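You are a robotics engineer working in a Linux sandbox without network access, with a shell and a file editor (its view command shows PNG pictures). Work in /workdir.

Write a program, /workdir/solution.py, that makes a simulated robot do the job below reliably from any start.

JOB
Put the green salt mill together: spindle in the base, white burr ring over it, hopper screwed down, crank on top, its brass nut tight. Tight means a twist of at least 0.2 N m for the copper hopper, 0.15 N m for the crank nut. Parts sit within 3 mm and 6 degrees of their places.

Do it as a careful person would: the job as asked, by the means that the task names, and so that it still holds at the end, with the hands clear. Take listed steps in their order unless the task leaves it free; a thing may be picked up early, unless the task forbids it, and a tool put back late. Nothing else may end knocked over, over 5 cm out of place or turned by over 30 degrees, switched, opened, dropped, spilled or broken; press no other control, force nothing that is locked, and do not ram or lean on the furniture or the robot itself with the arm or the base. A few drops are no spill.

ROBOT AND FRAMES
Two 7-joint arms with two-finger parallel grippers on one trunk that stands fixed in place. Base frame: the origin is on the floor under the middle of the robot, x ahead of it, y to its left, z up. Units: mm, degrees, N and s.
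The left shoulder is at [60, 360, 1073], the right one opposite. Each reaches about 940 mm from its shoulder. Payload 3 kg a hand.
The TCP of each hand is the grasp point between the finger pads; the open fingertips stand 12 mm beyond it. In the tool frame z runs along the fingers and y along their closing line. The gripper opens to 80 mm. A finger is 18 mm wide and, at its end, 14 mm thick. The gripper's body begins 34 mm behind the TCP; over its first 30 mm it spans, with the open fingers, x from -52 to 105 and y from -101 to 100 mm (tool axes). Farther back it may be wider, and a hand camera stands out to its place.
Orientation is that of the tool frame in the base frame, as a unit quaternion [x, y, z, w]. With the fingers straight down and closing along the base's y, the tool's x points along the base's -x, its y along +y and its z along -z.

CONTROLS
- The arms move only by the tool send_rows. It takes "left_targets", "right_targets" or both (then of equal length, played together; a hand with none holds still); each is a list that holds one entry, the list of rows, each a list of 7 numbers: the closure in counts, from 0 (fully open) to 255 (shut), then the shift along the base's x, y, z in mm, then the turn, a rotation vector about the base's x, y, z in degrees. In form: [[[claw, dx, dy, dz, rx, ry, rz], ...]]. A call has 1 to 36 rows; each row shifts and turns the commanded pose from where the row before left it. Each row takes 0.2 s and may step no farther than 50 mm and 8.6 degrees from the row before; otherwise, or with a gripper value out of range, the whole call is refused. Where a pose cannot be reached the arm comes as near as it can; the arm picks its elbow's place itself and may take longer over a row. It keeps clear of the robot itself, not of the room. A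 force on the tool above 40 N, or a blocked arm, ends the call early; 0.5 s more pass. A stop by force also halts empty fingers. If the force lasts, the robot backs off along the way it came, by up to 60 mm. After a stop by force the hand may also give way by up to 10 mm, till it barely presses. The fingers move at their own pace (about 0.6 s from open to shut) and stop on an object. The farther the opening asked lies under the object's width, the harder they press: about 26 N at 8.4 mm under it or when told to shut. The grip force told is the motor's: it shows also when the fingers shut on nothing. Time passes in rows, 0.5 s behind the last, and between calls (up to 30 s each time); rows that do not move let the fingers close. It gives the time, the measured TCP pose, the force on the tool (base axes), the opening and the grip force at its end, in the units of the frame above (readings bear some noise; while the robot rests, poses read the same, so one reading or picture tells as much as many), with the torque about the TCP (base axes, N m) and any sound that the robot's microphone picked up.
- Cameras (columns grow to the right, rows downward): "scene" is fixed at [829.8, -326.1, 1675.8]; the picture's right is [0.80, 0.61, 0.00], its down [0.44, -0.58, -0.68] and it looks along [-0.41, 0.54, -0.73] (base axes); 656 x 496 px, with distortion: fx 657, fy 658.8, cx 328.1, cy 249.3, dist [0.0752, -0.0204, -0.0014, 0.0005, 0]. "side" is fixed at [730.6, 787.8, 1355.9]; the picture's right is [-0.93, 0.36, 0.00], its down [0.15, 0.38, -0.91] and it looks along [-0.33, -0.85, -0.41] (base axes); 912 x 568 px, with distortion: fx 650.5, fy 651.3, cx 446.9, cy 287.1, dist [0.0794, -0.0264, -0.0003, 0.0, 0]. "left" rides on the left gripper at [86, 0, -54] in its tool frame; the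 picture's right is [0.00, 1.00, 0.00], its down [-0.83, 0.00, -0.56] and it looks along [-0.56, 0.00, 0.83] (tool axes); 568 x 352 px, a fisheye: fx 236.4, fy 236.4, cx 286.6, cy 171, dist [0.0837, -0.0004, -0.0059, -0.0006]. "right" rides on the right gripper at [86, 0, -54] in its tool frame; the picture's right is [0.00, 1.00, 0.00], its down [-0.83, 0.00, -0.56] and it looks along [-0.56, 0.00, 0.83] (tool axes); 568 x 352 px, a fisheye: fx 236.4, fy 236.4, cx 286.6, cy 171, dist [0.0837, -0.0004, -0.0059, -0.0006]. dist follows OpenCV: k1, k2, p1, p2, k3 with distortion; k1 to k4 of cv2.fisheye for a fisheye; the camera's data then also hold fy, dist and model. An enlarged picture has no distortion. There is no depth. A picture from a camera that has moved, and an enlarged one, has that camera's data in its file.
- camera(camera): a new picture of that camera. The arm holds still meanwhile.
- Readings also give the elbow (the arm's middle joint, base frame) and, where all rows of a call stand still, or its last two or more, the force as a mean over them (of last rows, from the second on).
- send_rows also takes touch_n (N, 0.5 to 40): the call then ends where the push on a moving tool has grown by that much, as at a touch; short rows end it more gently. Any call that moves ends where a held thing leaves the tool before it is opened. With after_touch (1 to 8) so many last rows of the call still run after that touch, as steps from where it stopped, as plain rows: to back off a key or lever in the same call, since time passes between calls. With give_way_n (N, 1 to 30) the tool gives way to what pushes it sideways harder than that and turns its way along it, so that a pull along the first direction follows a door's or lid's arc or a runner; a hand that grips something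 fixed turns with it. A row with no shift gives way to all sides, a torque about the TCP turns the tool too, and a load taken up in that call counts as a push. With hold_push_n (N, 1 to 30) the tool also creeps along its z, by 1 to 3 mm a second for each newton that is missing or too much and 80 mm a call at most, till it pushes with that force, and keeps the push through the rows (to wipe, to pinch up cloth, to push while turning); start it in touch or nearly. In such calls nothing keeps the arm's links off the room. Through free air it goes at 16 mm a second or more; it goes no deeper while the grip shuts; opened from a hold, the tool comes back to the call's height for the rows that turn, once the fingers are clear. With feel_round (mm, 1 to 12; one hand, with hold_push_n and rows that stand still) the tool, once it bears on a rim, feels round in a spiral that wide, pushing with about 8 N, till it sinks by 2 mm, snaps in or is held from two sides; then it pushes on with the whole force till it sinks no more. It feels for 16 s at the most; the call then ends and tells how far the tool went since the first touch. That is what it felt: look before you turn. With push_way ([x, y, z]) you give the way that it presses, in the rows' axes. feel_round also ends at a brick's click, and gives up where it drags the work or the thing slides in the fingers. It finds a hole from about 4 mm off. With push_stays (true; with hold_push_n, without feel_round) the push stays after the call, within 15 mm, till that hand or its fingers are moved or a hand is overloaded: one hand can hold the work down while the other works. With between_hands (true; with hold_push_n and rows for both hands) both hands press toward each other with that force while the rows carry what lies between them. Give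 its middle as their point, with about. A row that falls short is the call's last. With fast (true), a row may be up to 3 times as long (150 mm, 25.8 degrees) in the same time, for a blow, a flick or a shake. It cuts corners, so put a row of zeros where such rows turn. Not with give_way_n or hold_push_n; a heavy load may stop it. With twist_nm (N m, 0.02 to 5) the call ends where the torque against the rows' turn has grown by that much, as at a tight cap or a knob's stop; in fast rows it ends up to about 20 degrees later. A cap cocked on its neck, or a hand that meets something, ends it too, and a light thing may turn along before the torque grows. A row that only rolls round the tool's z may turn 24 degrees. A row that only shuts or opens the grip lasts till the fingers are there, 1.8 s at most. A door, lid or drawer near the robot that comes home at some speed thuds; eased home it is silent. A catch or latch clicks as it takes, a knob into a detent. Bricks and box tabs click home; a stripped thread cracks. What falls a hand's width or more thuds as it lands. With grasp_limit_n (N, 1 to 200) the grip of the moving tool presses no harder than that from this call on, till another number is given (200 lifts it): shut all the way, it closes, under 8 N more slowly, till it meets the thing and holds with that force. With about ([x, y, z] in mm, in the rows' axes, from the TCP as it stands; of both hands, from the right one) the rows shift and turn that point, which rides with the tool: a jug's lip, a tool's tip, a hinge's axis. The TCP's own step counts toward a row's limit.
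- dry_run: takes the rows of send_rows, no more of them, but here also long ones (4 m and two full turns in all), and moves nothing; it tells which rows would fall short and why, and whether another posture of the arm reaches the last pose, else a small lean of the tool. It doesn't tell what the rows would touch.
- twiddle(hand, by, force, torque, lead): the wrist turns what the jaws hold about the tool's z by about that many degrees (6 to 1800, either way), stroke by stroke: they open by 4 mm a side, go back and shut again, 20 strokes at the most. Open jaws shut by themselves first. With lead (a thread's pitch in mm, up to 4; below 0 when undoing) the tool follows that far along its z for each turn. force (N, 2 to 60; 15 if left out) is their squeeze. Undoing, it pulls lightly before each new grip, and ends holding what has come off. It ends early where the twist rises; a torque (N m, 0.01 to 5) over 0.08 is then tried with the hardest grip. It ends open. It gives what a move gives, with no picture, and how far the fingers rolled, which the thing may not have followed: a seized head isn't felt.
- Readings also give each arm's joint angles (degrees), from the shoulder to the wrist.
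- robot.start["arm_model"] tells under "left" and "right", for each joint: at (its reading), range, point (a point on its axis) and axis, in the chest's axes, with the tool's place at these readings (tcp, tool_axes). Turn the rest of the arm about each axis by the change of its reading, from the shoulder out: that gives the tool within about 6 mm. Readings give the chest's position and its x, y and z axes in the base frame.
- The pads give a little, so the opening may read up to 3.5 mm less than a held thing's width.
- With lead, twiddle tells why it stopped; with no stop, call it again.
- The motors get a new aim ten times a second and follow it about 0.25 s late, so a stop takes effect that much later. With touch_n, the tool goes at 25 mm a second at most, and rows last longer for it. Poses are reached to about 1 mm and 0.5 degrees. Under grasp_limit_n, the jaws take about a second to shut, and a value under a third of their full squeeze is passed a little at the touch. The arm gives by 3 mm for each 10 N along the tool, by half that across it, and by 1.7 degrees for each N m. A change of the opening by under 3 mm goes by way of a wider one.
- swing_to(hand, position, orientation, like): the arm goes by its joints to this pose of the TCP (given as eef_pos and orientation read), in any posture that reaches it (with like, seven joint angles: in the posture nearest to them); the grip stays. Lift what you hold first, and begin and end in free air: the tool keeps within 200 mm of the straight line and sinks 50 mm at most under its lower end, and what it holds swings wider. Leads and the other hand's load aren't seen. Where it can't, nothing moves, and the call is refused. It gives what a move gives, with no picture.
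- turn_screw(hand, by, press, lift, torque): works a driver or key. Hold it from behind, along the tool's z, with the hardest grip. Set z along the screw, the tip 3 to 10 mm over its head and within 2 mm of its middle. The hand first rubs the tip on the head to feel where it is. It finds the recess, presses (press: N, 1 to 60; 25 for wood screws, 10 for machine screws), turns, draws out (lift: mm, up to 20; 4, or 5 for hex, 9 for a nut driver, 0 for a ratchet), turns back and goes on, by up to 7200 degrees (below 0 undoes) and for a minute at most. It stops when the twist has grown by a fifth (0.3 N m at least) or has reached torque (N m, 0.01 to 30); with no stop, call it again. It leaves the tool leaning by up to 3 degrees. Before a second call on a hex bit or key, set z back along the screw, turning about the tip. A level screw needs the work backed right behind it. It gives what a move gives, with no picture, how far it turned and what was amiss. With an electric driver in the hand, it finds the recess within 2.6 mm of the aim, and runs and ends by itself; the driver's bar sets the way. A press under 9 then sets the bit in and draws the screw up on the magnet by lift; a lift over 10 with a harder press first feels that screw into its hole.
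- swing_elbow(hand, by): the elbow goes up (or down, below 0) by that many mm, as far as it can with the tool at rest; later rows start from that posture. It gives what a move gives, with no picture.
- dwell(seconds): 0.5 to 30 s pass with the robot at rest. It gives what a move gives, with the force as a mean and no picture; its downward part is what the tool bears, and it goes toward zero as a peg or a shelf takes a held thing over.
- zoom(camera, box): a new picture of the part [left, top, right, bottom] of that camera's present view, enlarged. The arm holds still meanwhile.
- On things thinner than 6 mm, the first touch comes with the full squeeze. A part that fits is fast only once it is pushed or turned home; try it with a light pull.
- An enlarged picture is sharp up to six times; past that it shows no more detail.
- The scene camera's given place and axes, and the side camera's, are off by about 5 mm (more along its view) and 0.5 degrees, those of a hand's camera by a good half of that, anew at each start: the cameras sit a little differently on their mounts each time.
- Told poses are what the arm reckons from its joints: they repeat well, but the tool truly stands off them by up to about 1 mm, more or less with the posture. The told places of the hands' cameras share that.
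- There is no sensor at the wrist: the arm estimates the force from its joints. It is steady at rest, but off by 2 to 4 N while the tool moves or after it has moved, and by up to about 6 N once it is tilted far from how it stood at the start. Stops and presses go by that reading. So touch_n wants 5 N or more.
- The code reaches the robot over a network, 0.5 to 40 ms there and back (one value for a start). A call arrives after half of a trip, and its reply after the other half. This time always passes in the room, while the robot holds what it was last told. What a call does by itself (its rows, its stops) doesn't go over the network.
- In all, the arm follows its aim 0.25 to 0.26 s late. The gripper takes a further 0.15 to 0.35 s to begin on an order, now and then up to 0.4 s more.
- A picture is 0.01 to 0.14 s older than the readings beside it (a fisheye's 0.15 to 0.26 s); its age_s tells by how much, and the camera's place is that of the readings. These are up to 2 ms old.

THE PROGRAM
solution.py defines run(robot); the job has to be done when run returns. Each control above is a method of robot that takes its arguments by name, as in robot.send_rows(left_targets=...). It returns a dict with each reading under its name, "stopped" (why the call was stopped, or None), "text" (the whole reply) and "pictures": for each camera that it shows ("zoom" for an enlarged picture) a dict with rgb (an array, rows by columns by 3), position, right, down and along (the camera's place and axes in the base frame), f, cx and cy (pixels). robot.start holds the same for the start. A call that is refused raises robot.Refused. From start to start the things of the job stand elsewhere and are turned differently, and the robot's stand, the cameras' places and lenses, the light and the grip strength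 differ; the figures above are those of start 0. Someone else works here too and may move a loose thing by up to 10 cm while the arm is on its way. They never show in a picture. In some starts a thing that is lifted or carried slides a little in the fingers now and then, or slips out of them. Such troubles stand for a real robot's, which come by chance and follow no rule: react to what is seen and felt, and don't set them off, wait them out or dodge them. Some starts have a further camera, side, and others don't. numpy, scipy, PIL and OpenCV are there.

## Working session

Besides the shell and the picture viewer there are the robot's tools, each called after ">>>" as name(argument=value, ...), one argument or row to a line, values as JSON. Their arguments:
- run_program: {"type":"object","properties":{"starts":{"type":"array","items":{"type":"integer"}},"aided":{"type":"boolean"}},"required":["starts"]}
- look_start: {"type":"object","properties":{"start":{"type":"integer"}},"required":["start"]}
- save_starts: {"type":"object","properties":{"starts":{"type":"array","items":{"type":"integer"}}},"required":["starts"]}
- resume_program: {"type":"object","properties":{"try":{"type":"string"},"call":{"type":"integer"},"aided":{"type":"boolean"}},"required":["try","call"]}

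Start 0 reads:
time_s: 0.0
left_eef_pos: [475.0, 231.4, 1263.7]
left_orientation: [0.0, 1.0, 0.0, 0.0]
left_wrist_force: [0.0, 0.0, 0.0]
left_ft_torque: [0.0, 0.0, 0.0]
left_width: 80.0
left_grip_force: 0.0
left_joint angles: [7.0, -21.9, 8.1, 112.9, 3.0, 88.7, 14.4]
left_elbow: [17.0, 354.1, 1397.1]
right_eef_pos: [549.9, -185.7, 1202.2]
right_orientation: [0.0, 1.0, 0.0, 0.0]
right_wrist_force: [0.0, 0.0, 0.0]
right_ft_torque: [0.0, 0.0, 0.0]
right_width: 80.0
right_grip_force: 0.1
right_joint angles: [14.1, -7.7, 5.1, 108.1, 0.7, 79.6, 19.1]
right_elbow: [96.1, -343.1, 1397.0]
chest position: [0.0, -0.1, 1073.2]
chest axes: [[1.0, -0.0002, 0.0], [0.0002, 1.0, 0.0], [0.0, 0.0, 1.0]]
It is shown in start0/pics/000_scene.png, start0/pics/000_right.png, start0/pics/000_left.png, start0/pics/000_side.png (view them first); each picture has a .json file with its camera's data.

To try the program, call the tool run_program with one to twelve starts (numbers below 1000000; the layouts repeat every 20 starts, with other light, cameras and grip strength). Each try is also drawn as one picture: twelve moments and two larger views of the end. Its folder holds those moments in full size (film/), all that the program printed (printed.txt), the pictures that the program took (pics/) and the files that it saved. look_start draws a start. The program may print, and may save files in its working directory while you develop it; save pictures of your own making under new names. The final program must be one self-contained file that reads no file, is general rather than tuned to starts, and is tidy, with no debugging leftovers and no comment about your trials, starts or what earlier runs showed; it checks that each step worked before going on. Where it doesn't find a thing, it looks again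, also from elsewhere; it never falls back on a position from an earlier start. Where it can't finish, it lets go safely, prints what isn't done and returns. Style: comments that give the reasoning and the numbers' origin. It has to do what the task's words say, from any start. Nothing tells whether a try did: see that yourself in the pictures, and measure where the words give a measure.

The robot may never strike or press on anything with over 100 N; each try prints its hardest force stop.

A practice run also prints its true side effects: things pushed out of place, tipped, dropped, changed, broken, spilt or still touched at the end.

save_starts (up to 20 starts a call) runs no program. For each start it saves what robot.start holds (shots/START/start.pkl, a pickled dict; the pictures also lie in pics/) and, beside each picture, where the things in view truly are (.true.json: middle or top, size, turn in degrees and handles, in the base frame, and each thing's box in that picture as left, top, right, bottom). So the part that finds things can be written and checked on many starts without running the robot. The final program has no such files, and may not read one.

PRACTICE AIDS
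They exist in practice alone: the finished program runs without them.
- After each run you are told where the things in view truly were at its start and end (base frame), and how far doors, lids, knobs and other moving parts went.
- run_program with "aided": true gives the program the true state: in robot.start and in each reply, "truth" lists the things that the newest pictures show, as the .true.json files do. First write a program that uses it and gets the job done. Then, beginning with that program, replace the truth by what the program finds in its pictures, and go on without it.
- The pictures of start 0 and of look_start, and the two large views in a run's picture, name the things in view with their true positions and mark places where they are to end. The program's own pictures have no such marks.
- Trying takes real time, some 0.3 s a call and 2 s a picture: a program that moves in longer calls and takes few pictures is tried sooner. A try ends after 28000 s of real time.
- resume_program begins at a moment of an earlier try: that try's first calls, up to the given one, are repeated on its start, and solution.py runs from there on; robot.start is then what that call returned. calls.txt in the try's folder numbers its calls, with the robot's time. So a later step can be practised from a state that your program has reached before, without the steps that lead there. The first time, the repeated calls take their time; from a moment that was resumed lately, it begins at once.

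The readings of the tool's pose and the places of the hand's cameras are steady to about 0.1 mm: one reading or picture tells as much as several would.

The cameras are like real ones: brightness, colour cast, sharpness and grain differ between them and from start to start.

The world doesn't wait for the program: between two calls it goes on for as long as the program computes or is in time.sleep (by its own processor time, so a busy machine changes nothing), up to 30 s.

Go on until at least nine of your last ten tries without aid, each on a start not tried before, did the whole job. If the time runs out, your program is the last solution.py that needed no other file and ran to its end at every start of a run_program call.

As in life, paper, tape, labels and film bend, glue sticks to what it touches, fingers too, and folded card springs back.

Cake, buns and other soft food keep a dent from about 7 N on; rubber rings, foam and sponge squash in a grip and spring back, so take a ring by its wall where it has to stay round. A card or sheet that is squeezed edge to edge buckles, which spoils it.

```bash
cd /workdir; ls -laR . | head -50; cat start0/pics/*.json; nproc; free -g; python3 -c "import cv2, numpy, scipy; print(cv2.__version__, numpy.__version__, scipy.__version__)"; pip list 2>/dev/null
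```

```text
.:
total 16
drwxr-xr-x  4 agent agent 4096 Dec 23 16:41 .
drwxr-xr-x 22 root  root  4096 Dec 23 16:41 ..
drwxr-xr-x  2 agent agent 4096 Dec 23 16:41 pics
drwxr-xr-x  3 agent agent 4096 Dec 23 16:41 start0

./pics:
total 8
drwxr-xr-x 2 agent agent 4096 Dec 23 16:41 .
drwxr-xr-x 4 agent agent 4096 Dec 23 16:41 ..

./start0:
total 12
drwxr-xr-x 3 agent agent 4096 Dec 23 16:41 .
drwxr-xr-x 4 agent agent 4096 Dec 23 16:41 ..
drwxr-xr-x 2 agent agent 4096 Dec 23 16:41 pics

./start0/pics:
total 1664
drwxr-xr-x 2 agent agent   4096 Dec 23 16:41 .
drwxr-xr-x 3 agent agent   4096 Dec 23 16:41 ..
-rw-r--r-- 1 agent agent    270 Jan  1  1970 000_left.json
-rw-r--r-- 1 agent agent 249056 Jan  1  1970 000_left.png
-rw-r--r-- 1 agent agent    271 Jan  1  1970 000_right.json
-rw-r--r-- 1 agent agent 285491 Jan  1  1970 000_right.png
-rw-r--r-- 1 agent agent    275 Jan  1  1970 000_scene.json
-rw-r--r-- 1 agent agent 492542 Jan  1  1970 000_scene.png
-rw-r--r-- 1 agent agent    272 Jan  1  1970 000_side.json
-rw-r--r-- 1 agent agent 647070 Jan  1  1970 000_side.png
{"position": [388.4, 231.6, 1317.9], "right": [-0.0001, 1.0, 0.001], "down": [0.8274, -0.0005, 0.5616], "along": [0.5616, 0.0009, -0.8274], "f": 236.4, "cx": 286.6, "cy": 171.0, "fy": 236.4, "dist": [0.0837, -0.0004, -0.0059, -0.0006], "model": "fisheye", "age_s": 0.18}{"position": [464.4, -185.3, 1256.0], "right": [0.0001, 1.0, 0.0015], "down": [0.8273, -0.001, 0.5617], "along": [0.5617, 0.0011, -0.8273], "f": 236.4, "cx": 286.6, "cy": 171.0, "fy": 236.4, "dist": [0.0837, -0.0004, -0.0059, -0.0006], "model": "fisheye", "age_s": 0.221}{"position": [829.8, -326.1, 1675.8], "right": [0.7951, 0.6065, 0.0], "down": [0.4431, -0.5809, -0.6828], "along": [-0.4141, 0.5429, -0.7306], "f": 657.0, "cx": 328.1, "cy": 249.3,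 "fy": 658.8, "dist": [0.0752, -0.0204, -0.0014, 0.0005, 0], "model": "radial", "age_s": 0.028}{"position": [730.6, 787.8, 1355.9], "right": [-0.9337, 0.3581, 0.0], "down": [0.1464, 0.3816, -0.9127], "along": [-0.3268, -0.8521, -0.4087], "f": 650.5, "cx": 446.9, "cy": 287.1, "fy": 651.3, "dist": [0.0794, -0.0264, -0.0003, 0.0, 0], "model": "radial", "age_s": 0.046}2
               total        used        free      shared  buff/cache   available
Mem:               3           0           3           0           0           3
Swap:              0           0           0
4.12.0 2.3.5 1.16.1
```

View /workdir/start0/pics/000_scene.png

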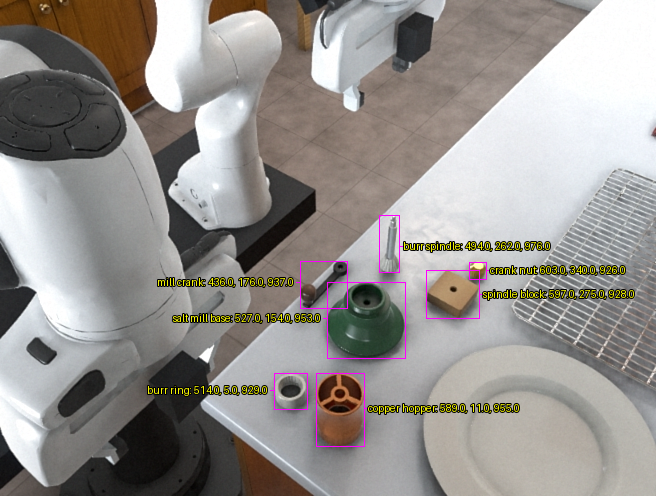

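View /workdir/start0/pics/000_side.png

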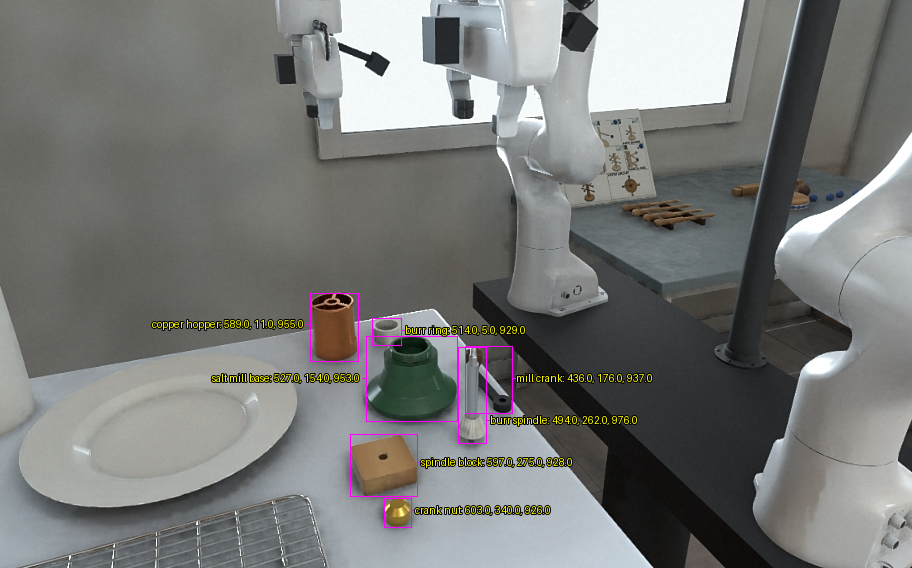

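View /workdir/start0/pics/000_left.png

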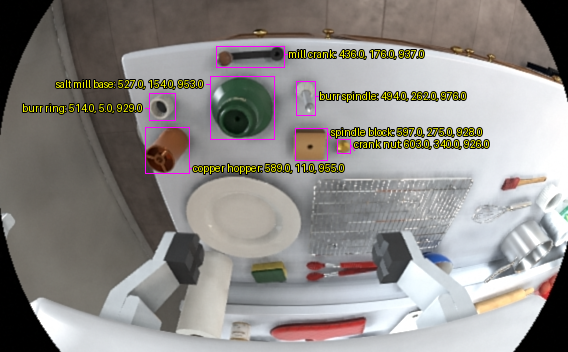

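View /workdir/start0/pics/000_right.png

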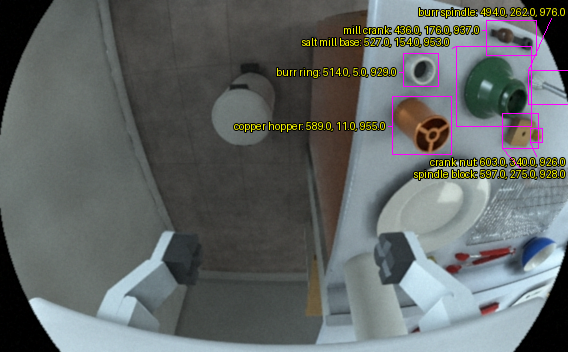

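>>> save_starts(
  starts=[0,1,2,3,4,5,6,7,8,9,10,11,12,13,14,15,16,17,18,19],
)

```text
shots/0: start.pkl, pics/000_scene.true.json, pics/000_right.true.json, pics/000_left.true.json, pics/000_side.true.json
shots/1: start.pkl, pics/000_scene.true.json, pics/000_right.true.json, pics/000_left.true.json, pics/000_side.true.json
shots/2: start.pkl, pics/000_scene.true.json, pics/000_right.true.json, pics/000_left.true.json, pics/000_side.true.json
shots/3: start.pkl, pics/000_scene.true.json, pics/000_right.true.json, pics/000_left.true.json, pics/000_side.true.json
shots/4: start.pkl, pics/000_scene.true.json, pics/000_right.true.json, pics/000_left.true.json, pics/000_side.true.json
shots/5: start.pkl, pics/000_scene.true.json, pics/000_right.true.json, pics/000_left.true.json, pics/000_side.true.json
shots/6: start.pkl, pics/000_scene.true.json, pics/000_right.true.json, pics/000_left.true.json, pics/000_side.true.json
shots/7: start.pkl, pics/000_scene.true.json, pics/000_right.true.json, pics/000_left.true.json, pics/000_side.true.json
shots/8: start.pkl, pics/000_scene.true.json, pics/000_right.true.json, pics/000_left.true.json, pics/000_side.true.json
shots/9: start.pkl, pics/000_scene.true.json, pics/000_right.true.json, pics/000_left.true.json, pics/000_side.true.json
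shots/10: start.pkl, pics/000_scene.true.json, pics/000_right.true.json, pics/000_left.true.json, pics/000_side.true.json
shots/11: start.pkl, pics/000_scene.true.json, pics/000_right.true.json, pics/000_left.true.json, pics/000_side.true.json
shots/12: start.pkl, pics/000_scene.true.json, pics/000_right.true.json, pics/000_left.true.json, pics/000_side.true.json
shots/13: start.pkl, pics/000_scene.true.json, pics/000_right.true.json, pics/000_left.true.json, pics/000_side.true.json
shots/14: start.pkl, pics/000_scene.true.json, pics/000_right.true.json, pics/000_left.true.json, pics/000_side.true.json
shots/15: start.pkl, pics/000_scene.true.json, pics/000_right.true.json, pics/000_left.true.json, pics/000_side.true.json
shots/16: start.pkl, pics/000_scene.true.json, pics/000_right.true.json, pics/000_left.true.json, pics/000_side.true.json
shots/17: start.pkl, pics/000_scene.true.json, pics/000_right.true.json, pics/000_left.true.json, pics/000_side.true.json
shots/18: start.pkl, pics/000_scene.true.json, pics/000_right.true.json, pics/000_left.true.json, pics/000_side.true.json
shots/19: start.pkl, pics/000_scene.true.json, pics/000_right.true.json, pics/000_left.true.json, pics/000_side.true.json
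```

```bash
cd /workdir; ls shots/0 shots/0/pics; cat shots/0/pics/000_scene.true.json; echo; python3 -c "
import pickle
s=pickle.load(open('shots/0/start.pkl','rb'))
for k,v in s.items():
    if k=='pictures':
        for c,p in v.items(): print(c,{a:(b.shape if a=='rgb' else b) for a,b in p.items()})
    else: print(k,v)
"
```

```text
shots/0:
pics
start.pkl

shots/0/pics:
000_left.json
000_left.png
000_left.true.json
000_right.json
000_right.png
000_right.true.json
000_scene.json
000_scene.png
000_scene.true.json
000_side.json
000_side.png
000_side.true.json
{"time_s": 0.0, "things": [{"name": "salt mill base", "centre": [527.0, 154.0, 953.0], "size": [110.0, 110.0, 70.0], "yaw": -92.0, "tilt": 0, "foot_top_z": [918.0, 988.0], "box": [327, 282, 405, 358]}, {"name": "burr spindle", "centre": [494.0, 262.0, 976.0], "size": [30.0, 30.0, 117.0], "yaw": -29.0, "tilt": 0, "foot_top_z": [918.0, 1035.0], "box": [379, 215, 399, 272]}, {"name": "burr ring", "centre": [514.0, 5.0, 929.0], "size": [40.0, 40.0, 22.0], "yaw": 69.0, "tilt": 0, "foot_top_z": [918.0, 940.0], "box": [274, 373, 307, 409]}, {"name": "mill crank", "centre": [436.0, 176.0, 937.0], "size": [101.0, 23.0, 38.0], "yaw": -89.0, "tilt": 0, "foot_top_z": [918.0, 956.0], "box": [300, 261, 347, 308]}, {"name": "copper hopper", "centre": [589.0, 11.0, 955.0], "size": [58.0, 58.0, 74.0], "yaw": 10.0, "tilt": 0, "foot_top_z": [918.0, 992.0], "box": [316, 373, 364, 446]}, {"name": "crank nut", "centre": [603.0, 340.0, 926.0], "size": [24.0, 24.0, 17.0], "yaw": -10.0, "tilt": 0, "foot_top_z": [918.0, 935.0], "box": [469, 262, 486, 279]}, {"name": "spindle block", "centre": [597.0, 275.0, 928.0], "size": [56.0, 56.0, 20.0], "yaw": -90.0, "tilt": 0, "foot_top_z": [918.0, 938.0], "box": [426, 270, 479, 318]}]}
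stopped None
text time_s: 0.0
left_eef_pos: [475.0, 231.4, 1263.7]
left_orientation: [0.0, 1.0, 0.0, 0.0]
left_wrist_force: [0.0, 0.0, 0.0]
left_ft_torque: [0.0, 0.0, 0.0]
left_width: 80.0
left_grip_force: 0.0
left_joint angles: [7.0, -21.9, 8.1, 112.9, 3.0, 88.7, 14.4]
left_elbow: [17.0, 354.1, 1397.1]
right_eef_pos: [549.9, -185.7, 1202.2]
right_orientation: [0.0, 1.0, 0.0, 0.0]
right_wrist_force: [0.0, 0.0, 0.0]
right_ft_torque: [0.0, 0.0, 0.0]
right_width: 80.0
right_grip_force: 0.1
right_joint angles: [14.1, -7.7, 5.1, 108.1, 0.7, 79.6, 19.1]
right_elbow: [96.1, -343.1, 1397.0]
chest position: [0.0, -0.1, 1073.2]
chest axes: [[1.0, -0.0002, 0.0], [0.0002, 1.0, 0.0], [0.0, 0.0, 1.0]]
time_s 0.0
left_eef_pos [475.0, 231.4, 1263.7]
left_orientation [0.0, 1.0, 0.0, 0.0]
left_wrist_force [0.0, 0.0, 0.0]
left_ft_torque [0.0, 0.0, 0.0]
left_width 80.0
left_grip_force 0.0
left_joint angles [7.0, -21.9, 8.1, 112.9, 3.0, 88.7, 14.4]
left_elbow [17.0, 354.1, 1397.1]
right_eef_pos [549.9, -185.7, 1202.2]
right_orientation [0.0, 1.0, 0.0, 0.0]
right_wrist_force [0.0, 0.0, 0.0]
right_ft_torque [0.0, 0.0, 0.0]
right_width 80.0
right_grip_force 0.1
right_joint angles [14.1, -7.7, 5.1, 108.1, 0.7, 79.6, 19.1]
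right_elbow [96.1, -343.1, 1397.0]
chest position [0.0, -0.1, 1073.2]
chest axes [[1.0, -0.0002, 0.0], [0.0002, 1.0, 0.0], [0.0, 0.0, 1.0]]
scene {'position': array([ 829.8, -326.1, 1675.8]), 'right': array([0.7951, 0.6065, 0.    ]), 'down': array([ 0.4431, -0.5809, -0.6828]), 'along': array([-0.4141,  0.5429, -0.7306]), 'f': 657.0, 'cx': 328.1, 'cy': 249.3, 'fy': 658.8, 'dist': array([ 0.0752, -0.0204, -0.0014,  0.0005,  0.    ]), 'model': 'radial', 'age_s': 0.028, 'rgb': (496, 656, 3)}
right {'position': array([ 464.4, -185.3, 1256. ]), 'right': array([1.0e-04, 1.0e+00, 1.5e-03]), 'down': array([ 0.8273, -0.001 ,  0.5617]), 'along': array([ 0.5617,  0.0011, -0.8273]), 'f': 236.4, 'cx': 286.6, 'cy': 171.0, 'fy': 236.4, 'dist': array([ 0.0837, -0.0004, -0.0059, -0.0006]), 'model': 'fisheye', 'age_s': 0.221, 'rgb': (352, 568, 3)}
left {'position': array([ 388.4,  231.6, 1317.9]), 'right': array([-1.e-04,  1.e+00,  1.e-03]), 'down': array([ 8.274e-01, -5.000e-04,  5.616e-01]), 'along': array([ 0.5616,  0.0009, -0.8274]), 'f': 236.4, 'cx': 286.6, 'cy': 171.0, 'fy': 236.4, 'dist': array([ 0.0837, -0.0004, -0.0059, -0.0006]), 'model': 'fisheye', 'age_s': 0.18, 'rgb': (352, 568, 3)}
side {'position': array([ 730.6,  787.8, 1355.9]), 'right': array([-0.9337,  0.3581,  0.    ]), 'down': array([ 0.1464,  0.3816, -0.9127]), 'along': array([-0.3268, -0.8521, -0.4087]), 'f': 650.5, 'cx': 446.9, 'cy': 287.1, 'fy': 651.3, 'dist': array([ 0.0794, -0.0264, -0.0003,  0.    ,  0.    ]), 'model': 'radial', 'age_s': 0.046, 'rgb': (568, 912, 3)}
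arm_model {'left': {'at': [6.97, -21.86, 8.07, 112.93, 3.01, 88.72, 14.39], 'range': [[-164.0, 164.0], [-99.0, 99.0], [-164.0, 164.0], [6.0, 174.0], [-164.0, 164.0], [-33.0, 179.0], [-209.0, 119.0]], 'point': [[60.0, 360.0, 0.0], [60.0, 360.0, 0.0], [-56.8, 374.3, 293.3], [17.1, 353.6, 323.7], [389.6, 253.5, 397.6], [389.6, 253.5, 397.6], [474.9, 231.6, 290.6]], 'axis': [[0.0, 0.0, -1.0], [0.1213, 0.9926, 0.0], [0.3695, -0.0452, -0.9281], [0.2494, 0.967, 0.0523], [-0.9684, 0.2486, 0.022], [0.2487, 0.9686, -0.0003], [-0.0002, 0.0003, 1.0]], 'slides': [False, False, False, False, False, False, False], 'tcp': [474.9, 231.5, 190.6], 'tool_axes': [[-1.0, 0.0001, -0.0002], [0.0001, 1.0, -0.0003], [0.0002, -0.0003, -1.0]]}, 'right': {'at': [14.11, -7.75, 5.12, 108.11, 0.7, 79.58, 19.06], 'range': [[-164.0, 164.0], [-99.0, 99.0], [-164.0, 164.0], [6.0, 174.0], [-164.0, 164.0], [-33.0, 179.0], [-209.0, 119.0]], 'point': [[60.0, -360.0, 0.0], [60.0, -360.0, 0.0], [18.7, -370.4, 313.1], [95.9, -343.4, 324.2], [466.6, -214.3, 336.1], [466.6, -214.3, 336.1], [549.8, -185.5, 229.1]], 'axis': [[0.0, 0.0, 1.0], [-0.2438, 0.9698, 0.0], [-0.1307, -0.0329, 0.9909], [-0.3286, 0.9444, -0.012], [0.9297, 0.3211, -0.1804], [-0.3265, 0.9452, 0.0], [0.0005, 0.0002, -1.0]], 'slides': [False, False, False, False, False, False, False], 'tcp': [549.9, -185.5, 129.1], 'tool_axes': [[-1.0, 0.0, -0.0005], [0.0, 1.0, 0.0002], [0.0005, 0.0002, -1.0]]}}
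```

```bash
cd /workdir; cat > survey.py <<'E'
import pickle,json,glob,numpy as np,cv2
ims=[]
for i in range(20):
    s=pickle.load(open(f'shots/{i}/start.pkl','rb'))
    th={}
    for f in glob.glob(f'shots/{i}/pics/*.true.json'):
        for t in json.load(open(f))['things']: th[t['name']]=t
    print(i,'L',s['left_eef_pos'],s['left_orientation'],'R',s['right_eef_pos'],'chest',s['chest position'],list(s['pictures']), s['pictures']['scene']['position'])
    for n,t in sorted(th.items()): print('    ',n,t['centre'],t['size'],t['yaw'],t['tilt'],t['foot_top_z'],{k:v for k,v in t.items() if k not in('name','centre','size','yaw','tilt','foot_top_z','box')})
E
python3 survey.py
```

```text
0 L [475.0, 231.4, 1263.7] [0.0, 1.0, 0.0, 0.0] R [549.9, -185.7, 1202.2] chest [0.0, -0.1, 1073.2] ['scene', 'right', 'left', 'side'] [ 829.8 -326.1 1675.8]
     burr ring [514.0, 5.0, 929.0] [40.0, 40.0, 22.0] 69.0 0 [918.0, 940.0] {}
     burr spindle [494.0, 262.0, 976.0] [30.0, 30.0, 117.0] -29.0 0 [918.0, 1035.0] {}
     copper hopper [589.0, 11.0, 955.0] [58.0, 58.0, 74.0] 10.0 0 [918.0, 992.0] {}
     crank nut [603.0, 340.0, 926.0] [24.0, 24.0, 17.0] -10.0 0 [918.0, 935.0] {}
     mill crank [436.0, 176.0, 937.0] [101.0, 23.0, 38.0] -89.0 0 [918.0, 956.0] {}
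     salt mill base [527.0, 154.0, 953.0] [110.0, 110.0, 70.0] -92.0 0 [918.0, 988.0] {}
     spindle block [597.0, 275.0, 928.0] [56.0, 56.0, 20.0] -90.0 0 [918.0, 938.0] {}
1 L [528.8, 275.9, 1239.0] [0.0, 1.0, 0.0, 0.0] R [461.6, -258.3, 1254.3] chest [-0.0, 0.1, 1073.0] ['scene', 'right', 'left', 'side'] [1055.1 -206.2 1495.9]
     burr ring [491.0, -91.0, 929.0] [40.0, 40.0, 22.0] 86.0 0 [918.0, 940.0] {}
     burr spindle [561.0, 256.0, 976.0] [30.0, 30.0, 117.0] -159.0 0 [918.0, 1035.0] {}
     cooling rack [805.0, 390.0, 927.0] [400.0, 260.0, 18.0] -90.0 0 [918.0, 936.0] {}
     copper hopper [595.0, -69.0, 955.0] [58.0, 58.0, 74.0] 46.0 0 [918.0, 992.0] {}
     crank nut [514.0, -35.0, 926.0] [24.0, 24.0, 17.0] 104.0 0 [918.0, 935.0] {}
     mill crank [507.0, 224.0, 937.0] [101.0, 23.0, 38.0] 84.0 0 [918.0, 956.0] {}
     salt mill base [570.0, 63.0, 953.0] [110.0, 110.0, 70.0] -93.0 0 [918.0, 988.0] {}
     spindle block [597.0, 175.0, 928.0] [56.0, 56.0, 20.0] -90.0 0 [918.0, 938.0] {}
2 L [573.2, 268.8, 1214.4] [0.0, 1.0, 0.0, 0.0] R [577.7, -264.8, 1183.0] chest [-0.2, 0.0, 1072.9] ['scene', 'right', 'left', 'side'] [ 924.3  -12.8 1743.2]
     burr ring [546.0, -53.0, 929.0] [40.0, 40.0, 22.0] 55.0 0 [918.0, 940.0] {}
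     burr spindle [434.0, 160.0, 928.0] [30.0, 30.0, 117.0] -85.0 96 [906.0, 951.0] {}
     cooling rack [755.0, 440.0, 927.0] [400.0, 260.0, 18.0] -90.0 0 [918.0, 936.0] {}
     copper hopper [457.0, -93.0, 955.0] [58.0, 58.0, 74.0] -55.0 0 [918.0, 992.0] {}
     crank nut [569.0, 316.0, 926.0] [24.0, 24.0, 17.0] -123.0 0 [918.0, 935.0] {}
     dinner plate [745.0, 80.0, 930.0] [270.0, 266.0, 25.0] -90.0 0 [918.0, 943.0] {}
     mill crank [426.0, 271.0, 937.0] [101.0, 23.0, 38.0] 86.0 0 [918.0, 956.0] {}
     salt mill base [488.0, 90.0, 953.0] [110.0, 110.0, 70.0] -97.0 0 [918.0, 988.0] {}
     spindle block [507.0, 230.0, 928.0] [56.0, 56.0, 20.0] -96.0 0 [918.0, 938.0] {}
3 L [607.2, 118.2, 1238.8] [0.0, 1.0, 0.0, 0.0] R [467.4, -317.2, 1279.0] chest [0.1, 0.0, 1073.0] ['scene', 'right', 'left', 'side'] [ 678.5 -519.1 1694.4]
     burr ring [560.0, -223.0, 929.0] [40.0, 40.0, 22.0] -66.0 0 [918.0, 940.0] {}
     burr spindle [686.0, 188.0, 976.0] [30.0, 30.0, 117.0] -86.0 0 [918.0, 1035.0] {}
     copper hopper [686.0, -213.0, 955.0] [58.0, 58.0, 74.0] 41.0 0 [918.0, 992.0] {}
     crank nut [604.0, 88.0, 926.0] [24.0, 24.0, 17.0] 10.0 0 [918.0, 935.0] {}
     mill crank [592.0, 35.0, 937.0] [101.0, 23.0, 38.0] -5.0 0 [918.0, 956.0] {}
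     salt mill base [644.0, -77.0, 953.0] [110.0, 110.0, 70.0] 118.0 0 [918.0, 988.0] {}
     spindle block [697.0, 75.0, 928.0] [56.0, 56.0, 20.0] -90.0 0 [918.0, 938.0] {}
4 L [627.1, 163.1, 1198.8] [0.0, 1.0, 0.0, 0.0] R [564.4, -412.5, 1202.1] chest [0.1, 0.1, 1073.1] ['scene', 'right', 'left', 'side'] [ 910.1 -578.4 1574.5]
     burr ring [500.0, -11.0, 929.0] [40.0, 40.0, 22.0] -110.0 0 [918.0, 940.0] {}
     burr spindle [618.0, 145.0, 976.0] [30.0, 30.0, 117.0] -21.0 0 [918.0, 1035.0] {}
     cooling rack [855.0, 290.0, 927.0] [400.0, 260.0, 18.0] -90.0 0 [918.0, 936.0] {}
     copper hopper [615.0, -228.0, 955.0] [58.0, 58.0, 74.0] 115.0 0 [918.0, 992.0] {}
     crank nut [537.0, -188.0, 926.0] [24.0, 24.0, 17.0] -43.0 0 [918.0, 935.0] {}
     dinner plate [845.0, -70.0, 930.0] [270.0, 266.0, 25.0] -90.0 0 [918.0, 943.0] {}
     mill crank [545.0, 90.0, 937.0] [101.0, 23.0, 38.0] -71.0 0 [918.0, 956.0] {}
     salt mill base [618.0, -67.0, 953.0] [110.0, 110.0, 70.0] -85.0 0 [918.0, 988.0] {}
     spindle block [647.0, 75.0, 928.0] [56.0, 56.0, 20.0] -90.0 0 [918.0, 938.0] {}
5 L [595.6, 253.2, 1226.2] [0.0, 1.0, 0.0, 0.0] R [433.8, -281.5, 1252.4] chest [-0.0, 0.1, 1073.0] ['scene', 'right', 'left', 'side'] [ 842.3 -179.8 1735.3]
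     burr ring [393.0, -15.0, 929.0] [40.0, 40.0, 22.0] 74.0 0 [918.0, 940.0] {}
     burr spindle [482.0, 93.0, 976.0] [30.0, 30.0, 117.0] -17.0 0 [918.0, 1035.0] {}
     cooling rack [755.0, 340.0, 927.0] [400.0, 260.0, 18.0] -90.0 0 [918.0, 936.0] {}
     copper hopper [486.0, -130.0, 955.0] [58.0, 58.0, 74.0] -98.0 0 [918.0, 992.0] {}
     crank nut [562.0, 243.0, 926.0] [24.0, 24.0, 17.0] 72.0 0 [918.0, 935.0] {}
     dinner plate [745.0, -20.0, 930.0] [270.0, 266.0, 25.0] -90.0 0 [918.0, 943.0] {}
     mill crank [424.0, 236.0, 937.0] [101.0, 23.0, 38.0] -128.0 0 [918.0, 956.0] {}
     salt mill base [511.0, -8.0, 953.0] [110.0, 110.0, 70.0] -102.0 0 [918.0, 988.0] {}
     spindle block [547.0, 125.0, 928.0] [56.0, 56.0, 20.0] -90.0 0 [918.0, 938.0] {}
6 L [630.5, 158.7, 1242.8] [0.0, 1.0, 0.001, 0.0] R [603.8, -305.7, 1243.5] chest [0.0, 0.1, 1072.9] ['scene', 'right', 'left', 'side'] [1038.6  -97.2 1598.5]
     burr ring [555.0, -190.0, 929.0] [40.0, 40.0, 22.0] 56.0 0 [918.0, 940.0] {}
     burr spindle [530.0, 202.0, 976.0] [30.0, 30.0, 117.0] 27.0 0 [918.0, 1035.0] {}
     cooling rack [755.0, 340.0, 927.0] [400.0, 260.0, 18.0] -90.0 0 [918.0, 936.0] {}
     copper hopper [489.0, -102.0, 955.0] [58.0, 58.0, 74.0] 25.0 0 [918.0, 992.0] {}
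     crank nut [463.0, -180.0, 926.0] [24.0, 24.0, 17.0] -124.0 0 [918.0, 935.0] {}
     dinner plate [745.0, -20.0, 930.0] [270.0, 266.0, 25.0] -90.0 0 [918.0, 943.0] {}
     kitchen roll [945.0, -135.0, 1033.0] [112.0, 112.0, 230.0] -90.0 0 [918.0, 1148.0] {}
     mill crank [438.0, 178.0, 937.0] [101.0, 23.0, 38.0] -20.0 0 [918.0, 956.0] {}
     salt mill base [422.0, 50.0, 953.0] [110.0, 110.0, 70.0] -42.0 0 [918.0, 988.0] {}
     spindle block [547.0, 125.0, 928.0] [56.0, 56.0, 20.0] -90.0 0 [918.0, 938.0] {}
7 L [584.1, 252.6, 1212.3] [0.0, 1.0, 0.0, 0.0] R [494.7, -233.5, 1235.9] chest [0.1, -0.0, 1073.2] ['scene', 'right', 'left', 'side'] [1082.9   54.  1478.1]
     burr ring [471.0, -40.0, 929.0] [40.0, 40.0, 22.0] 5.0 0 [918.0, 940.0] {}
     burr spindle [499.0, 178.0, 976.0] [30.0, 30.0, 117.0] -60.0 0 [918.0, 1035.0] {}
     cooling rack [805.0, 390.0, 927.0] [400.0, 260.0, 18.0] -90.0 0 [918.0, 936.0] {}
     copper hopper [570.0, -51.0, 955.0] [58.0, 58.0, 74.0] 67.0 0 [918.0, 992.0] {}
     crank nut [527.0, -126.0, 926.0] [24.0, 24.0, 17.0] 50.0 0 [918.0, 935.0] {}
     dinner plate [795.0, 30.0, 930.0] [270.0, 266.0, 25.0] -90.0 0 [918.0, 943.0] {}
     mill crank [489.0, 234.0, 937.0] [101.0, 23.0, 38.0] 176.0 0 [918.0, 956.0] {}
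     salt mill base [576.0, 70.0, 953.0] [110.0, 110.0, 70.0] 89.0 0 [918.0, 988.0] {}
     spindle block [597.0, 175.0, 928.0] [56.0, 56.0, 20.0] -90.0 0 [918.0, 938.0] {}
8 L [422.5, 370.4, 1188.9] [0.0, 1.0, 0.0, 0.0] R [513.2, -77.3, 1276.8] chest [0.0, -0.0, 1073.2] ['scene', 'right', 'left', 'side'] [1044.8   38.7 1572.8]
     burr ring [507.0, 15.0, 929.0] [40.0, 40.0, 22.0] -31.0 0 [918.0, 940.0] {}
     burr spindle [616.0, 358.0, 976.0] [30.0, 30.0, 117.0] 78.0 0 [918.0, 1035.0] {}
     copper hopper [597.0, 66.0, 955.0] [58.0, 58.0, 74.0] 44.0 0 [918.0, 992.0] {}
     crank nut [582.0, 166.0, 926.0] [24.0, 24.0, 17.0] 111.0 0 [918.0, 935.0] {}
     mill crank [504.0, 420.0, 937.0] [101.0, 23.0, 38.0] -68.0 0 [918.0, 956.0] {}
     salt mill base [485.0, 257.0, 953.0] [110.0, 110.0, 70.0] 2.0 0 [918.0, 988.0] {}
     spindle block [597.0, 275.0, 928.0] [56.0, 56.0, 20.0] -90.0 0 [918.0, 938.0] {}
9 L [547.5, 132.3, 1278.8] [0.0, 1.0, 0.001, 0.0] R [473.6, -287.1, 1263.9] chest [-0.2, 0.1, 1073.0] ['scene', 'right', 'left', 'side'] [ 995.7 -318.9 1565.6]
     burr ring [496.0, -150.0, 929.0] [40.0, 40.0, 22.0] 165.0 0 [918.0, 940.0] {}
     burr spindle [471.0, 150.0, 976.0] [30.0, 30.0, 117.0] 176.0 0 [918.0, 1035.0] {}
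     copper hopper [598.0, -148.0, 955.0] [58.0, 58.0, 74.0] 72.0 0 [918.0, 992.0] {}
     crank nut [569.0, 190.0, 926.0] [24.0, 24.0, 17.0] 85.0 0 [918.0, 935.0] {}
     mill crank [517.0, 141.0, 937.0] [101.0, 23.0, 38.0] -87.0 0 [918.0, 956.0] {}
     salt mill base [580.0, -27.0, 953.0] [110.0, 110.0, 70.0] -82.0 0 [918.0, 988.0] {}
     spindle block [597.0, 125.0, 928.0] [56.0, 56.0, 20.0] -90.0 0 [918.0, 938.0] {}
10 L [531.0, 263.8, 1238.6] [0.0, 1.0, 0.0, 0.0] R [651.4, -181.8, 1207.0] chest [-0.3, 0.1, 1073.1] ['scene', 'right', 'left', 'side'] [ 920.    15.9 1709.1]
     burr ring [587.0, 58.0, 929.0] [40.0, 40.0, 22.0] 4.0 0 [918.0, 940.0] {}
     burr spindle [490.0, -4.0, 976.0] [30.0, 30.0, 117.0] -39.0 0 [918.0, 1035.0] {}
     copper hopper [572.0, -14.0, 955.0] [58.0, 58.0, 74.0] 97.0 0 [918.0, 992.0] {}
     crank nut [498.0, 56.0, 926.0] [24.0, 24.0, 17.0] 94.0 0 [918.0, 935.0] {}
     dinner plate [795.0, 130.0, 930.0] [270.0, 266.0, 25.0] -90.0 0 [918.0, 943.0] {}
     kitchen roll [995.0, 15.0, 1033.0] [112.0, 112.0, 230.0] -90.0 0 [918.0, 1148.0] {}
     mill crank [458.0, 172.0, 937.0] [101.0, 23.0, 38.0] 138.0 0 [918.0, 956.0] {}
     salt mill base [581.0, 167.0, 953.0] [110.0, 110.0, 70.0] 6.0 0 [918.0, 988.0] {}
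     spindle block [597.0, 275.0, 928.0] [56.0, 56.0, 20.0] -90.0 0 [918.0, 938.0] {}
11 L [616.1, 210.4, 1264.4] [0.001, 1.0, 0.0, 0.0] R [522.8, -384.9, 1202.0] chest [-0.1, 0.1, 1073.0] ['scene', 'right', 'left', 'side'] [1374.7  -59.4 1808.7]
     burr ring [457.0, -160.0, 929.0] [40.0, 40.0, 22.0] 65.0 0 [918.0, 940.0] {}
     burr spindle [464.0, -78.0, 976.0] [30.0, 30.0, 117.0] -77.0 0 [918.0, 1035.0] {}
     cooling rack [805.0, 340.0, 927.0] [400.0, 260.0, 18.0] -90.0 0 [918.0, 936.0] {}
     copper hopper [597.0, -132.0, 955.0] [58.0, 58.0, 74.0] 164.0 0 [918.0, 992.0] {}
     crank nut [455.0, -8.0, 926.0] [24.0, 24.0, 17.0] 20.0 0 [918.0, 935.0] {}
     dinner plate [795.0, -20.0, 930.0] [270.0, 266.0, 25.0] -90.0 0 [918.0, 943.0] {}
     mill crank [528.0, 196.0, 937.0] [101.0, 23.0, 38.0] 15.0 0 [918.0, 956.0] {}
     salt mill base [573.0, -7.0, 953.0] [110.0, 110.0, 70.0] -159.0 0 [918.0, 988.0] {}
     spindle block [597.0, 125.0, 928.0] [56.0, 56.0, 20.0] -90.0 0 [918.0, 938.0] {}
12 L [578.6, 378.7, 1252.7] [0.0, 1.0, 0.0, 0.0] R [583.9, -164.9, 1197.0] chest [0.0, 0.1, 1073.1] ['scene', 'right', 'left', 'side'] [1082.1  164.5 1529.3]
     burr ring [560.0, 344.0, 929.0] [40.0, 40.0, 22.0] 144.0 0 [918.0, 940.0] {}
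     burr spindle [489.0, 329.0, 976.0] [30.0, 30.0, 117.0] 138.0 0 [918.0, 1035.0] {}
     cooling rack [805.0, 440.0, 927.0] [400.0, 260.0, 18.0] -90.0 0 [918.0, 936.0] {}
     copper hopper [430.0, -54.0, 955.0] [58.0, 58.0, 74.0] 39.0 0 [918.0, 992.0] {}
     crank nut [602.0, -33.0, 926.0] [24.0, 24.0, 17.0] -114.0 0 [918.0, 935.0] {}
     dinner plate [795.0, 80.0, 930.0] [270.0, 266.0, 25.0] -90.0 0 [918.0, 943.0] {}
     mill crank [460.0, 219.0, 937.0] [101.0, 23.0, 38.0] -90.0 0 [918.0, 956.0] {}
     salt mill base [546.0, 76.0, 953.0] [110.0, 110.0, 70.0] -76.0 0 [918.0, 988.0] {}
     spindle block [597.0, 225.0, 928.0] [56.0, 56.0, 20.0] -90.0 0 [918.0, 938.0] {}
13 L [449.9, 181.4, 1277.0] [0.0, 1.0, 0.0, 0.0] R [562.7, -183.8, 1219.3] chest [-0.0, 0.1, 1073.1] ['scene', 'right', 'left', 'side'] [ 883.1 -272.6 1576.2]
     burr ring [414.0, -13.0, 929.0] [40.0, 40.0, 22.0] 103.0 0 [918.0, 940.0] {}
     burr spindle [510.0, -92.0, 976.0] [30.0, 30.0, 117.0] 36.0 0 [918.0, 1035.0] {}
     copper hopper [482.0, -25.0, 955.0] [58.0, 58.0, 74.0] -90.0 0 [918.0, 992.0] {}
     crank nut [340.0, 32.0, 926.0] [24.0, 24.0, 17.0] -111.0 0 [918.0, 935.0] {}
     dinner plate [695.0, 80.0, 930.0] [270.0, 266.0, 25.0] -90.0 0 [918.0, 943.0] {}
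     kitchen roll [895.0, -35.0, 1033.0] [112.0, 112.0, 230.0] -90.0 0 [918.0, 1148.0] {}
     mill crank [383.0, 220.0, 937.0] [101.0, 23.0, 38.0] -140.0 0 [918.0, 956.0] {}
     salt mill base [437.0, 92.0, 953.0] [110.0, 110.0, 70.0] -80.0 0 [918.0, 988.0] {}
     spindle block [497.0, 225.0, 928.0] [56.0, 56.0, 20.0] -90.0 0 [918.0, 938.0] {}
14 L [482.7, 177.7, 1173.9] [0.0, 1.0, 0.0, -0.001] R [501.4, -188.8, 1195.1] chest [0.1, 0.1, 1073.1] ['scene', 'right', 'left', 'side'] [1009.5 -103.  1649.3]
     burr ring [385.0, -38.0, 929.0] [40.0, 40.0, 22.0] -1.0 0 [918.0, 940.0] {}
     burr spindle [751.0, 87.0, 976.0] [30.0, 30.0, 117.0] 106.0 0 [918.0, 1035.0] {}
     copper hopper [556.0, 119.0, 955.0] [58.0, 58.0, 74.0] 49.0 0 [918.0, 992.0] {}
     crank nut [460.0, 6.0, 926.0] [24.0, 24.0, 17.0] -86.0 0 [918.0, 935.0] {}
     dinner plate [725.0, -187.0, 930.0] [270.0, 266.0, 25.0] -135.0 0 [918.0, 943.0] {}
     kitchen roll [785.0, -410.0, 1033.0] [112.0, 112.0, 230.0] -135.0 0 [918.0, 1148.0] {}
     mill crank [642.0, 159.0, 937.0] [101.0, 23.0, 38.0] -12.0 0 [918.0, 956.0] {}
     salt mill base [571.0, -22.0, 953.0] [110.0, 110.0, 70.0] -124.0 0 [918.0, 988.0] {}
     spindle block [687.0, 55.0, 928.0] [56.0, 56.0, 20.0] -135.0 0 [918.0, 938.0] {}
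15 L [530.2, 180.4, 1276.3] [0.0, 1.0, 0.0, 0.0] R [591.2, -366.3, 1226.3] chest [-0.1, -0.1, 1073.0] ['scene', 'right', 'left', 'side'] [ 947.3  -71.7 1724.1]
     burr ring [616.0, -17.0, 929.0] [40.0, 40.0, 22.0] -101.0 0 [918.0, 940.0] {}
     burr spindle [606.0, 197.0, 976.0] [30.0, 30.0, 117.0] -36.0 0 [918.0, 1035.0] {}
     copper hopper [582.0, -132.0, 955.0] [58.0, 58.0, 74.0] -5.0 0 [918.0, 992.0] {}
     crank nut [478.0, -193.0, 926.0] [24.0, 24.0, 17.0] 100.0 0 [918.0, 935.0] {}
     mill crank [499.0, 123.0, 937.0] [101.0, 23.0, 38.0] -165.0 0 [918.0, 956.0] {}
     salt mill base [500.0, -11.0, 953.0] [110.0, 110.0, 70.0] 0.0 0 [918.0, 988.0] {}
     spindle block [597.0, 125.0, 928.0] [56.0, 56.0, 20.0] -90.0 0 [918.0, 938.0] {}
16 L [484.9, 198.3, 1240.1] [0.0, 1.0, 0.0, 0.0] R [526.2, -185.9, 1260.1] chest [-0.0, 0.0, 1073.1] ['scene', 'right', 'left', 'side'] [ 841.9 -332.2 1583.9]
     burr ring [539.0, -27.0, 929.0] [40.0, 40.0, 22.0] 146.0 0 [918.0, 940.0] {}
     burr spindle [396.0, 106.0, 976.0] [30.0, 30.0, 117.0] -178.0 0 [918.0, 1035.0] {}
     copper hopper [458.0, -9.0, 955.0] [58.0, 58.0, 74.0] 175.0 0 [918.0, 992.0] {}
     crank nut [478.0, 236.0, 926.0] [24.0, 24.0, 17.0] -178.0 0 [918.0, 935.0] {}
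     dinner plate [745.0, 80.0, 930.0] [270.0, 266.0, 25.0] -90.0 0 [918.0, 943.0] {}
     mill crank [388.0, 237.0, 937.0] [101.0, 23.0, 38.0] 75.0 0 [918.0, 956.0] {}
     salt mill base [517.0, 103.0, 953.0] [110.0, 110.0, 70.0] -93.0 0 [918.0, 988.0] {}
     spindle block [547.0, 225.0, 928.0] [56.0, 56.0, 20.0] -90.0 0 [918.0, 938.0] {}
17 L [577.4, 370.1, 1202.1] [0.0, 1.0, 0.0, 0.0] R [561.3, -156.2, 1186.1] chest [-0.0, 0.0, 1073.0] ['scene', 'right', 'left', 'side'] [ 835.9 -239.4 1651.1]
     burr ring [437.0, 5.0, 929.0] [40.0, 40.0, 22.0] 86.0 0 [918.0, 940.0] {}
     burr spindle [445.0, 160.0, 928.0] [30.0, 30.0, 117.0] -70.0 96 [905.0, 951.0] {}
     cooling rack [755.0, 440.0, 927.0] [400.0, 260.0, 18.0] -90.0 0 [918.0, 936.0] {}
     copper hopper [549.0, -33.0, 955.0] [58.0, 58.0, 74.0] -34.0 0 [918.0, 992.0] {}
     crank nut [416.0, 125.0, 926.0] [24.0, 24.0, 17.0] 70.0 0 [918.0, 935.0] {}
     dinner plate [745.0, 80.0, 930.0] [270.0, 266.0, 25.0] -90.0 0 [918.0, 943.0] {}
     kitchen roll [945.0, -35.0, 1033.0] [112.0, 112.0, 230.0] -90.0 0 [918.0, 1148.0] {}
     mill crank [443.0, 291.0, 937.0] [101.0, 23.0, 38.0] 126.0 0 [918.0, 956.0] {}
     salt mill base [507.0, 100.0, 953.0] [110.0, 110.0, 70.0] -90.0 0 [918.0, 988.0] {}
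     spindle block [549.0, 226.0, 928.0] [56.0, 56.0, 20.0] -89.0 0 [918.0, 938.0] {}
18 L [485.5, 238.1, 1242.8] [0.0, 1.0, 0.0, 0.0] R [533.7, -219.8, 1246.3] chest [-0.1, -0.1, 1073.0] ['scene', 'right', 'left', 'side'] [ 902.   164.2 1710.8]
     burr ring [479.0, -47.0, 929.0] [40.0, 40.0, 22.0] -78.0 0 [918.0, 940.0] {}
     burr spindle [603.0, 93.0, 976.0] [30.0, 30.0, 117.0] -106.0 0 [918.0, 1035.0] {}
     copper hopper [600.0, -65.0, 955.0] [58.0, 58.0, 74.0] -156.0 0 [918.0, 992.0] {}
     crank nut [513.0, -109.0, 926.0] [24.0, 24.0, 17.0] 85.0 0 [918.0, 935.0] {}
     mill crank [542.0, 304.0, 937.0] [101.0, 23.0, 38.0] -156.0 0 [918.0, 956.0] {}
     salt mill base [465.0, 92.0, 953.0] [110.0, 110.0, 70.0] 114.0 0 [918.0, 988.0] {}
     spindle block [597.0, 175.0, 928.0] [56.0, 56.0, 20.0] -90.0 0 [918.0, 938.0] {}
19 L [515.1, 214.1, 1214.1] [0.0, 1.0, 0.0, 0.0] R [479.3, -192.1, 1272.6] chest [0.0, -0.1, 1073.0] ['scene', 'right', 'left', 'side'] [ 814.1  105.7 1702.7]
     burr ring [390.0, 27.0, 929.0] [40.0, 40.0, 22.0] -161.0 0 [918.0, 940.0] {}
     burr spindle [471.0, 118.0, 976.0] [30.0, 30.0, 117.0] -21.0 0 [918.0, 1035.0] {}
     cooling rack [755.0, 340.0, 927.0] [400.0, 260.0, 18.0] -90.0 0 [918.0, 936.0] {}
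     copper hopper [533.0, -152.0, 955.0] [58.0, 58.0, 74.0] -96.0 0 [918.0, 992.0] {}
     crank nut [414.0, -101.0, 926.0] [24.0, 24.0, 17.0] 34.0 0 [918.0, 935.0] {}
     dinner plate [745.0, -20.0, 930.0] [270.0, 266.0, 25.0] -90.0 0 [918.0, 943.0] {}
     mill crank [414.0, 121.0, 937.0] [101.0, 23.0, 38.0] 81.0 0 [918.0, 956.0] {}
     salt mill base [512.0, -9.0, 953.0] [110.0, 110.0, 70.0] -96.0 0 [918.0, 988.0] {}
     spindle block [547.0, 125.0, 928.0] [56.0, 56.0, 20.0] -90.0 0 [918.0, 938.0] {}
```

```bash
cd /workdir; cat > mont.py <<'E'
import pickle,numpy as np,cv2,sys
cam=sys.argv[1]; ids=list(map(int,sys.argv[3:]))
ims=[]
for i in ids:
    s=pickle.load(open(f'shots/{i}/start.pkl','rb'))
    im=s['pictures'][cam]['rgb'][...,::-1].copy()
    im=cv2.resize(im,(640,int(640*im.shape[0]/im.shape[1])))
    c=np.zeros((490,640,3),np.uint8); c[:min(490,im.shape[0])]=im[:490]
    cv2.putText(c,str(i),(5,25),0,0.9,(0,0,255),2)
    ims.append(c)
while len(ims)%3: ims.append(ims[0]*0)
cv2.imwrite(sys.argv[2],np.vstack([np.hstack(ims[k:k+3]) for k in range(0,len(ims),3)]))
E
mkdir -p v; python3 mont.py scene v/m1.png 1 2 3 4 5 6 7 8 9;python3 mont.py scene v/m2.png 10 11 12 13 14 15 16 17 18; python3 mont.py left v/m3.png 1 2 3 4 14 17
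```

```text
(no output)
```

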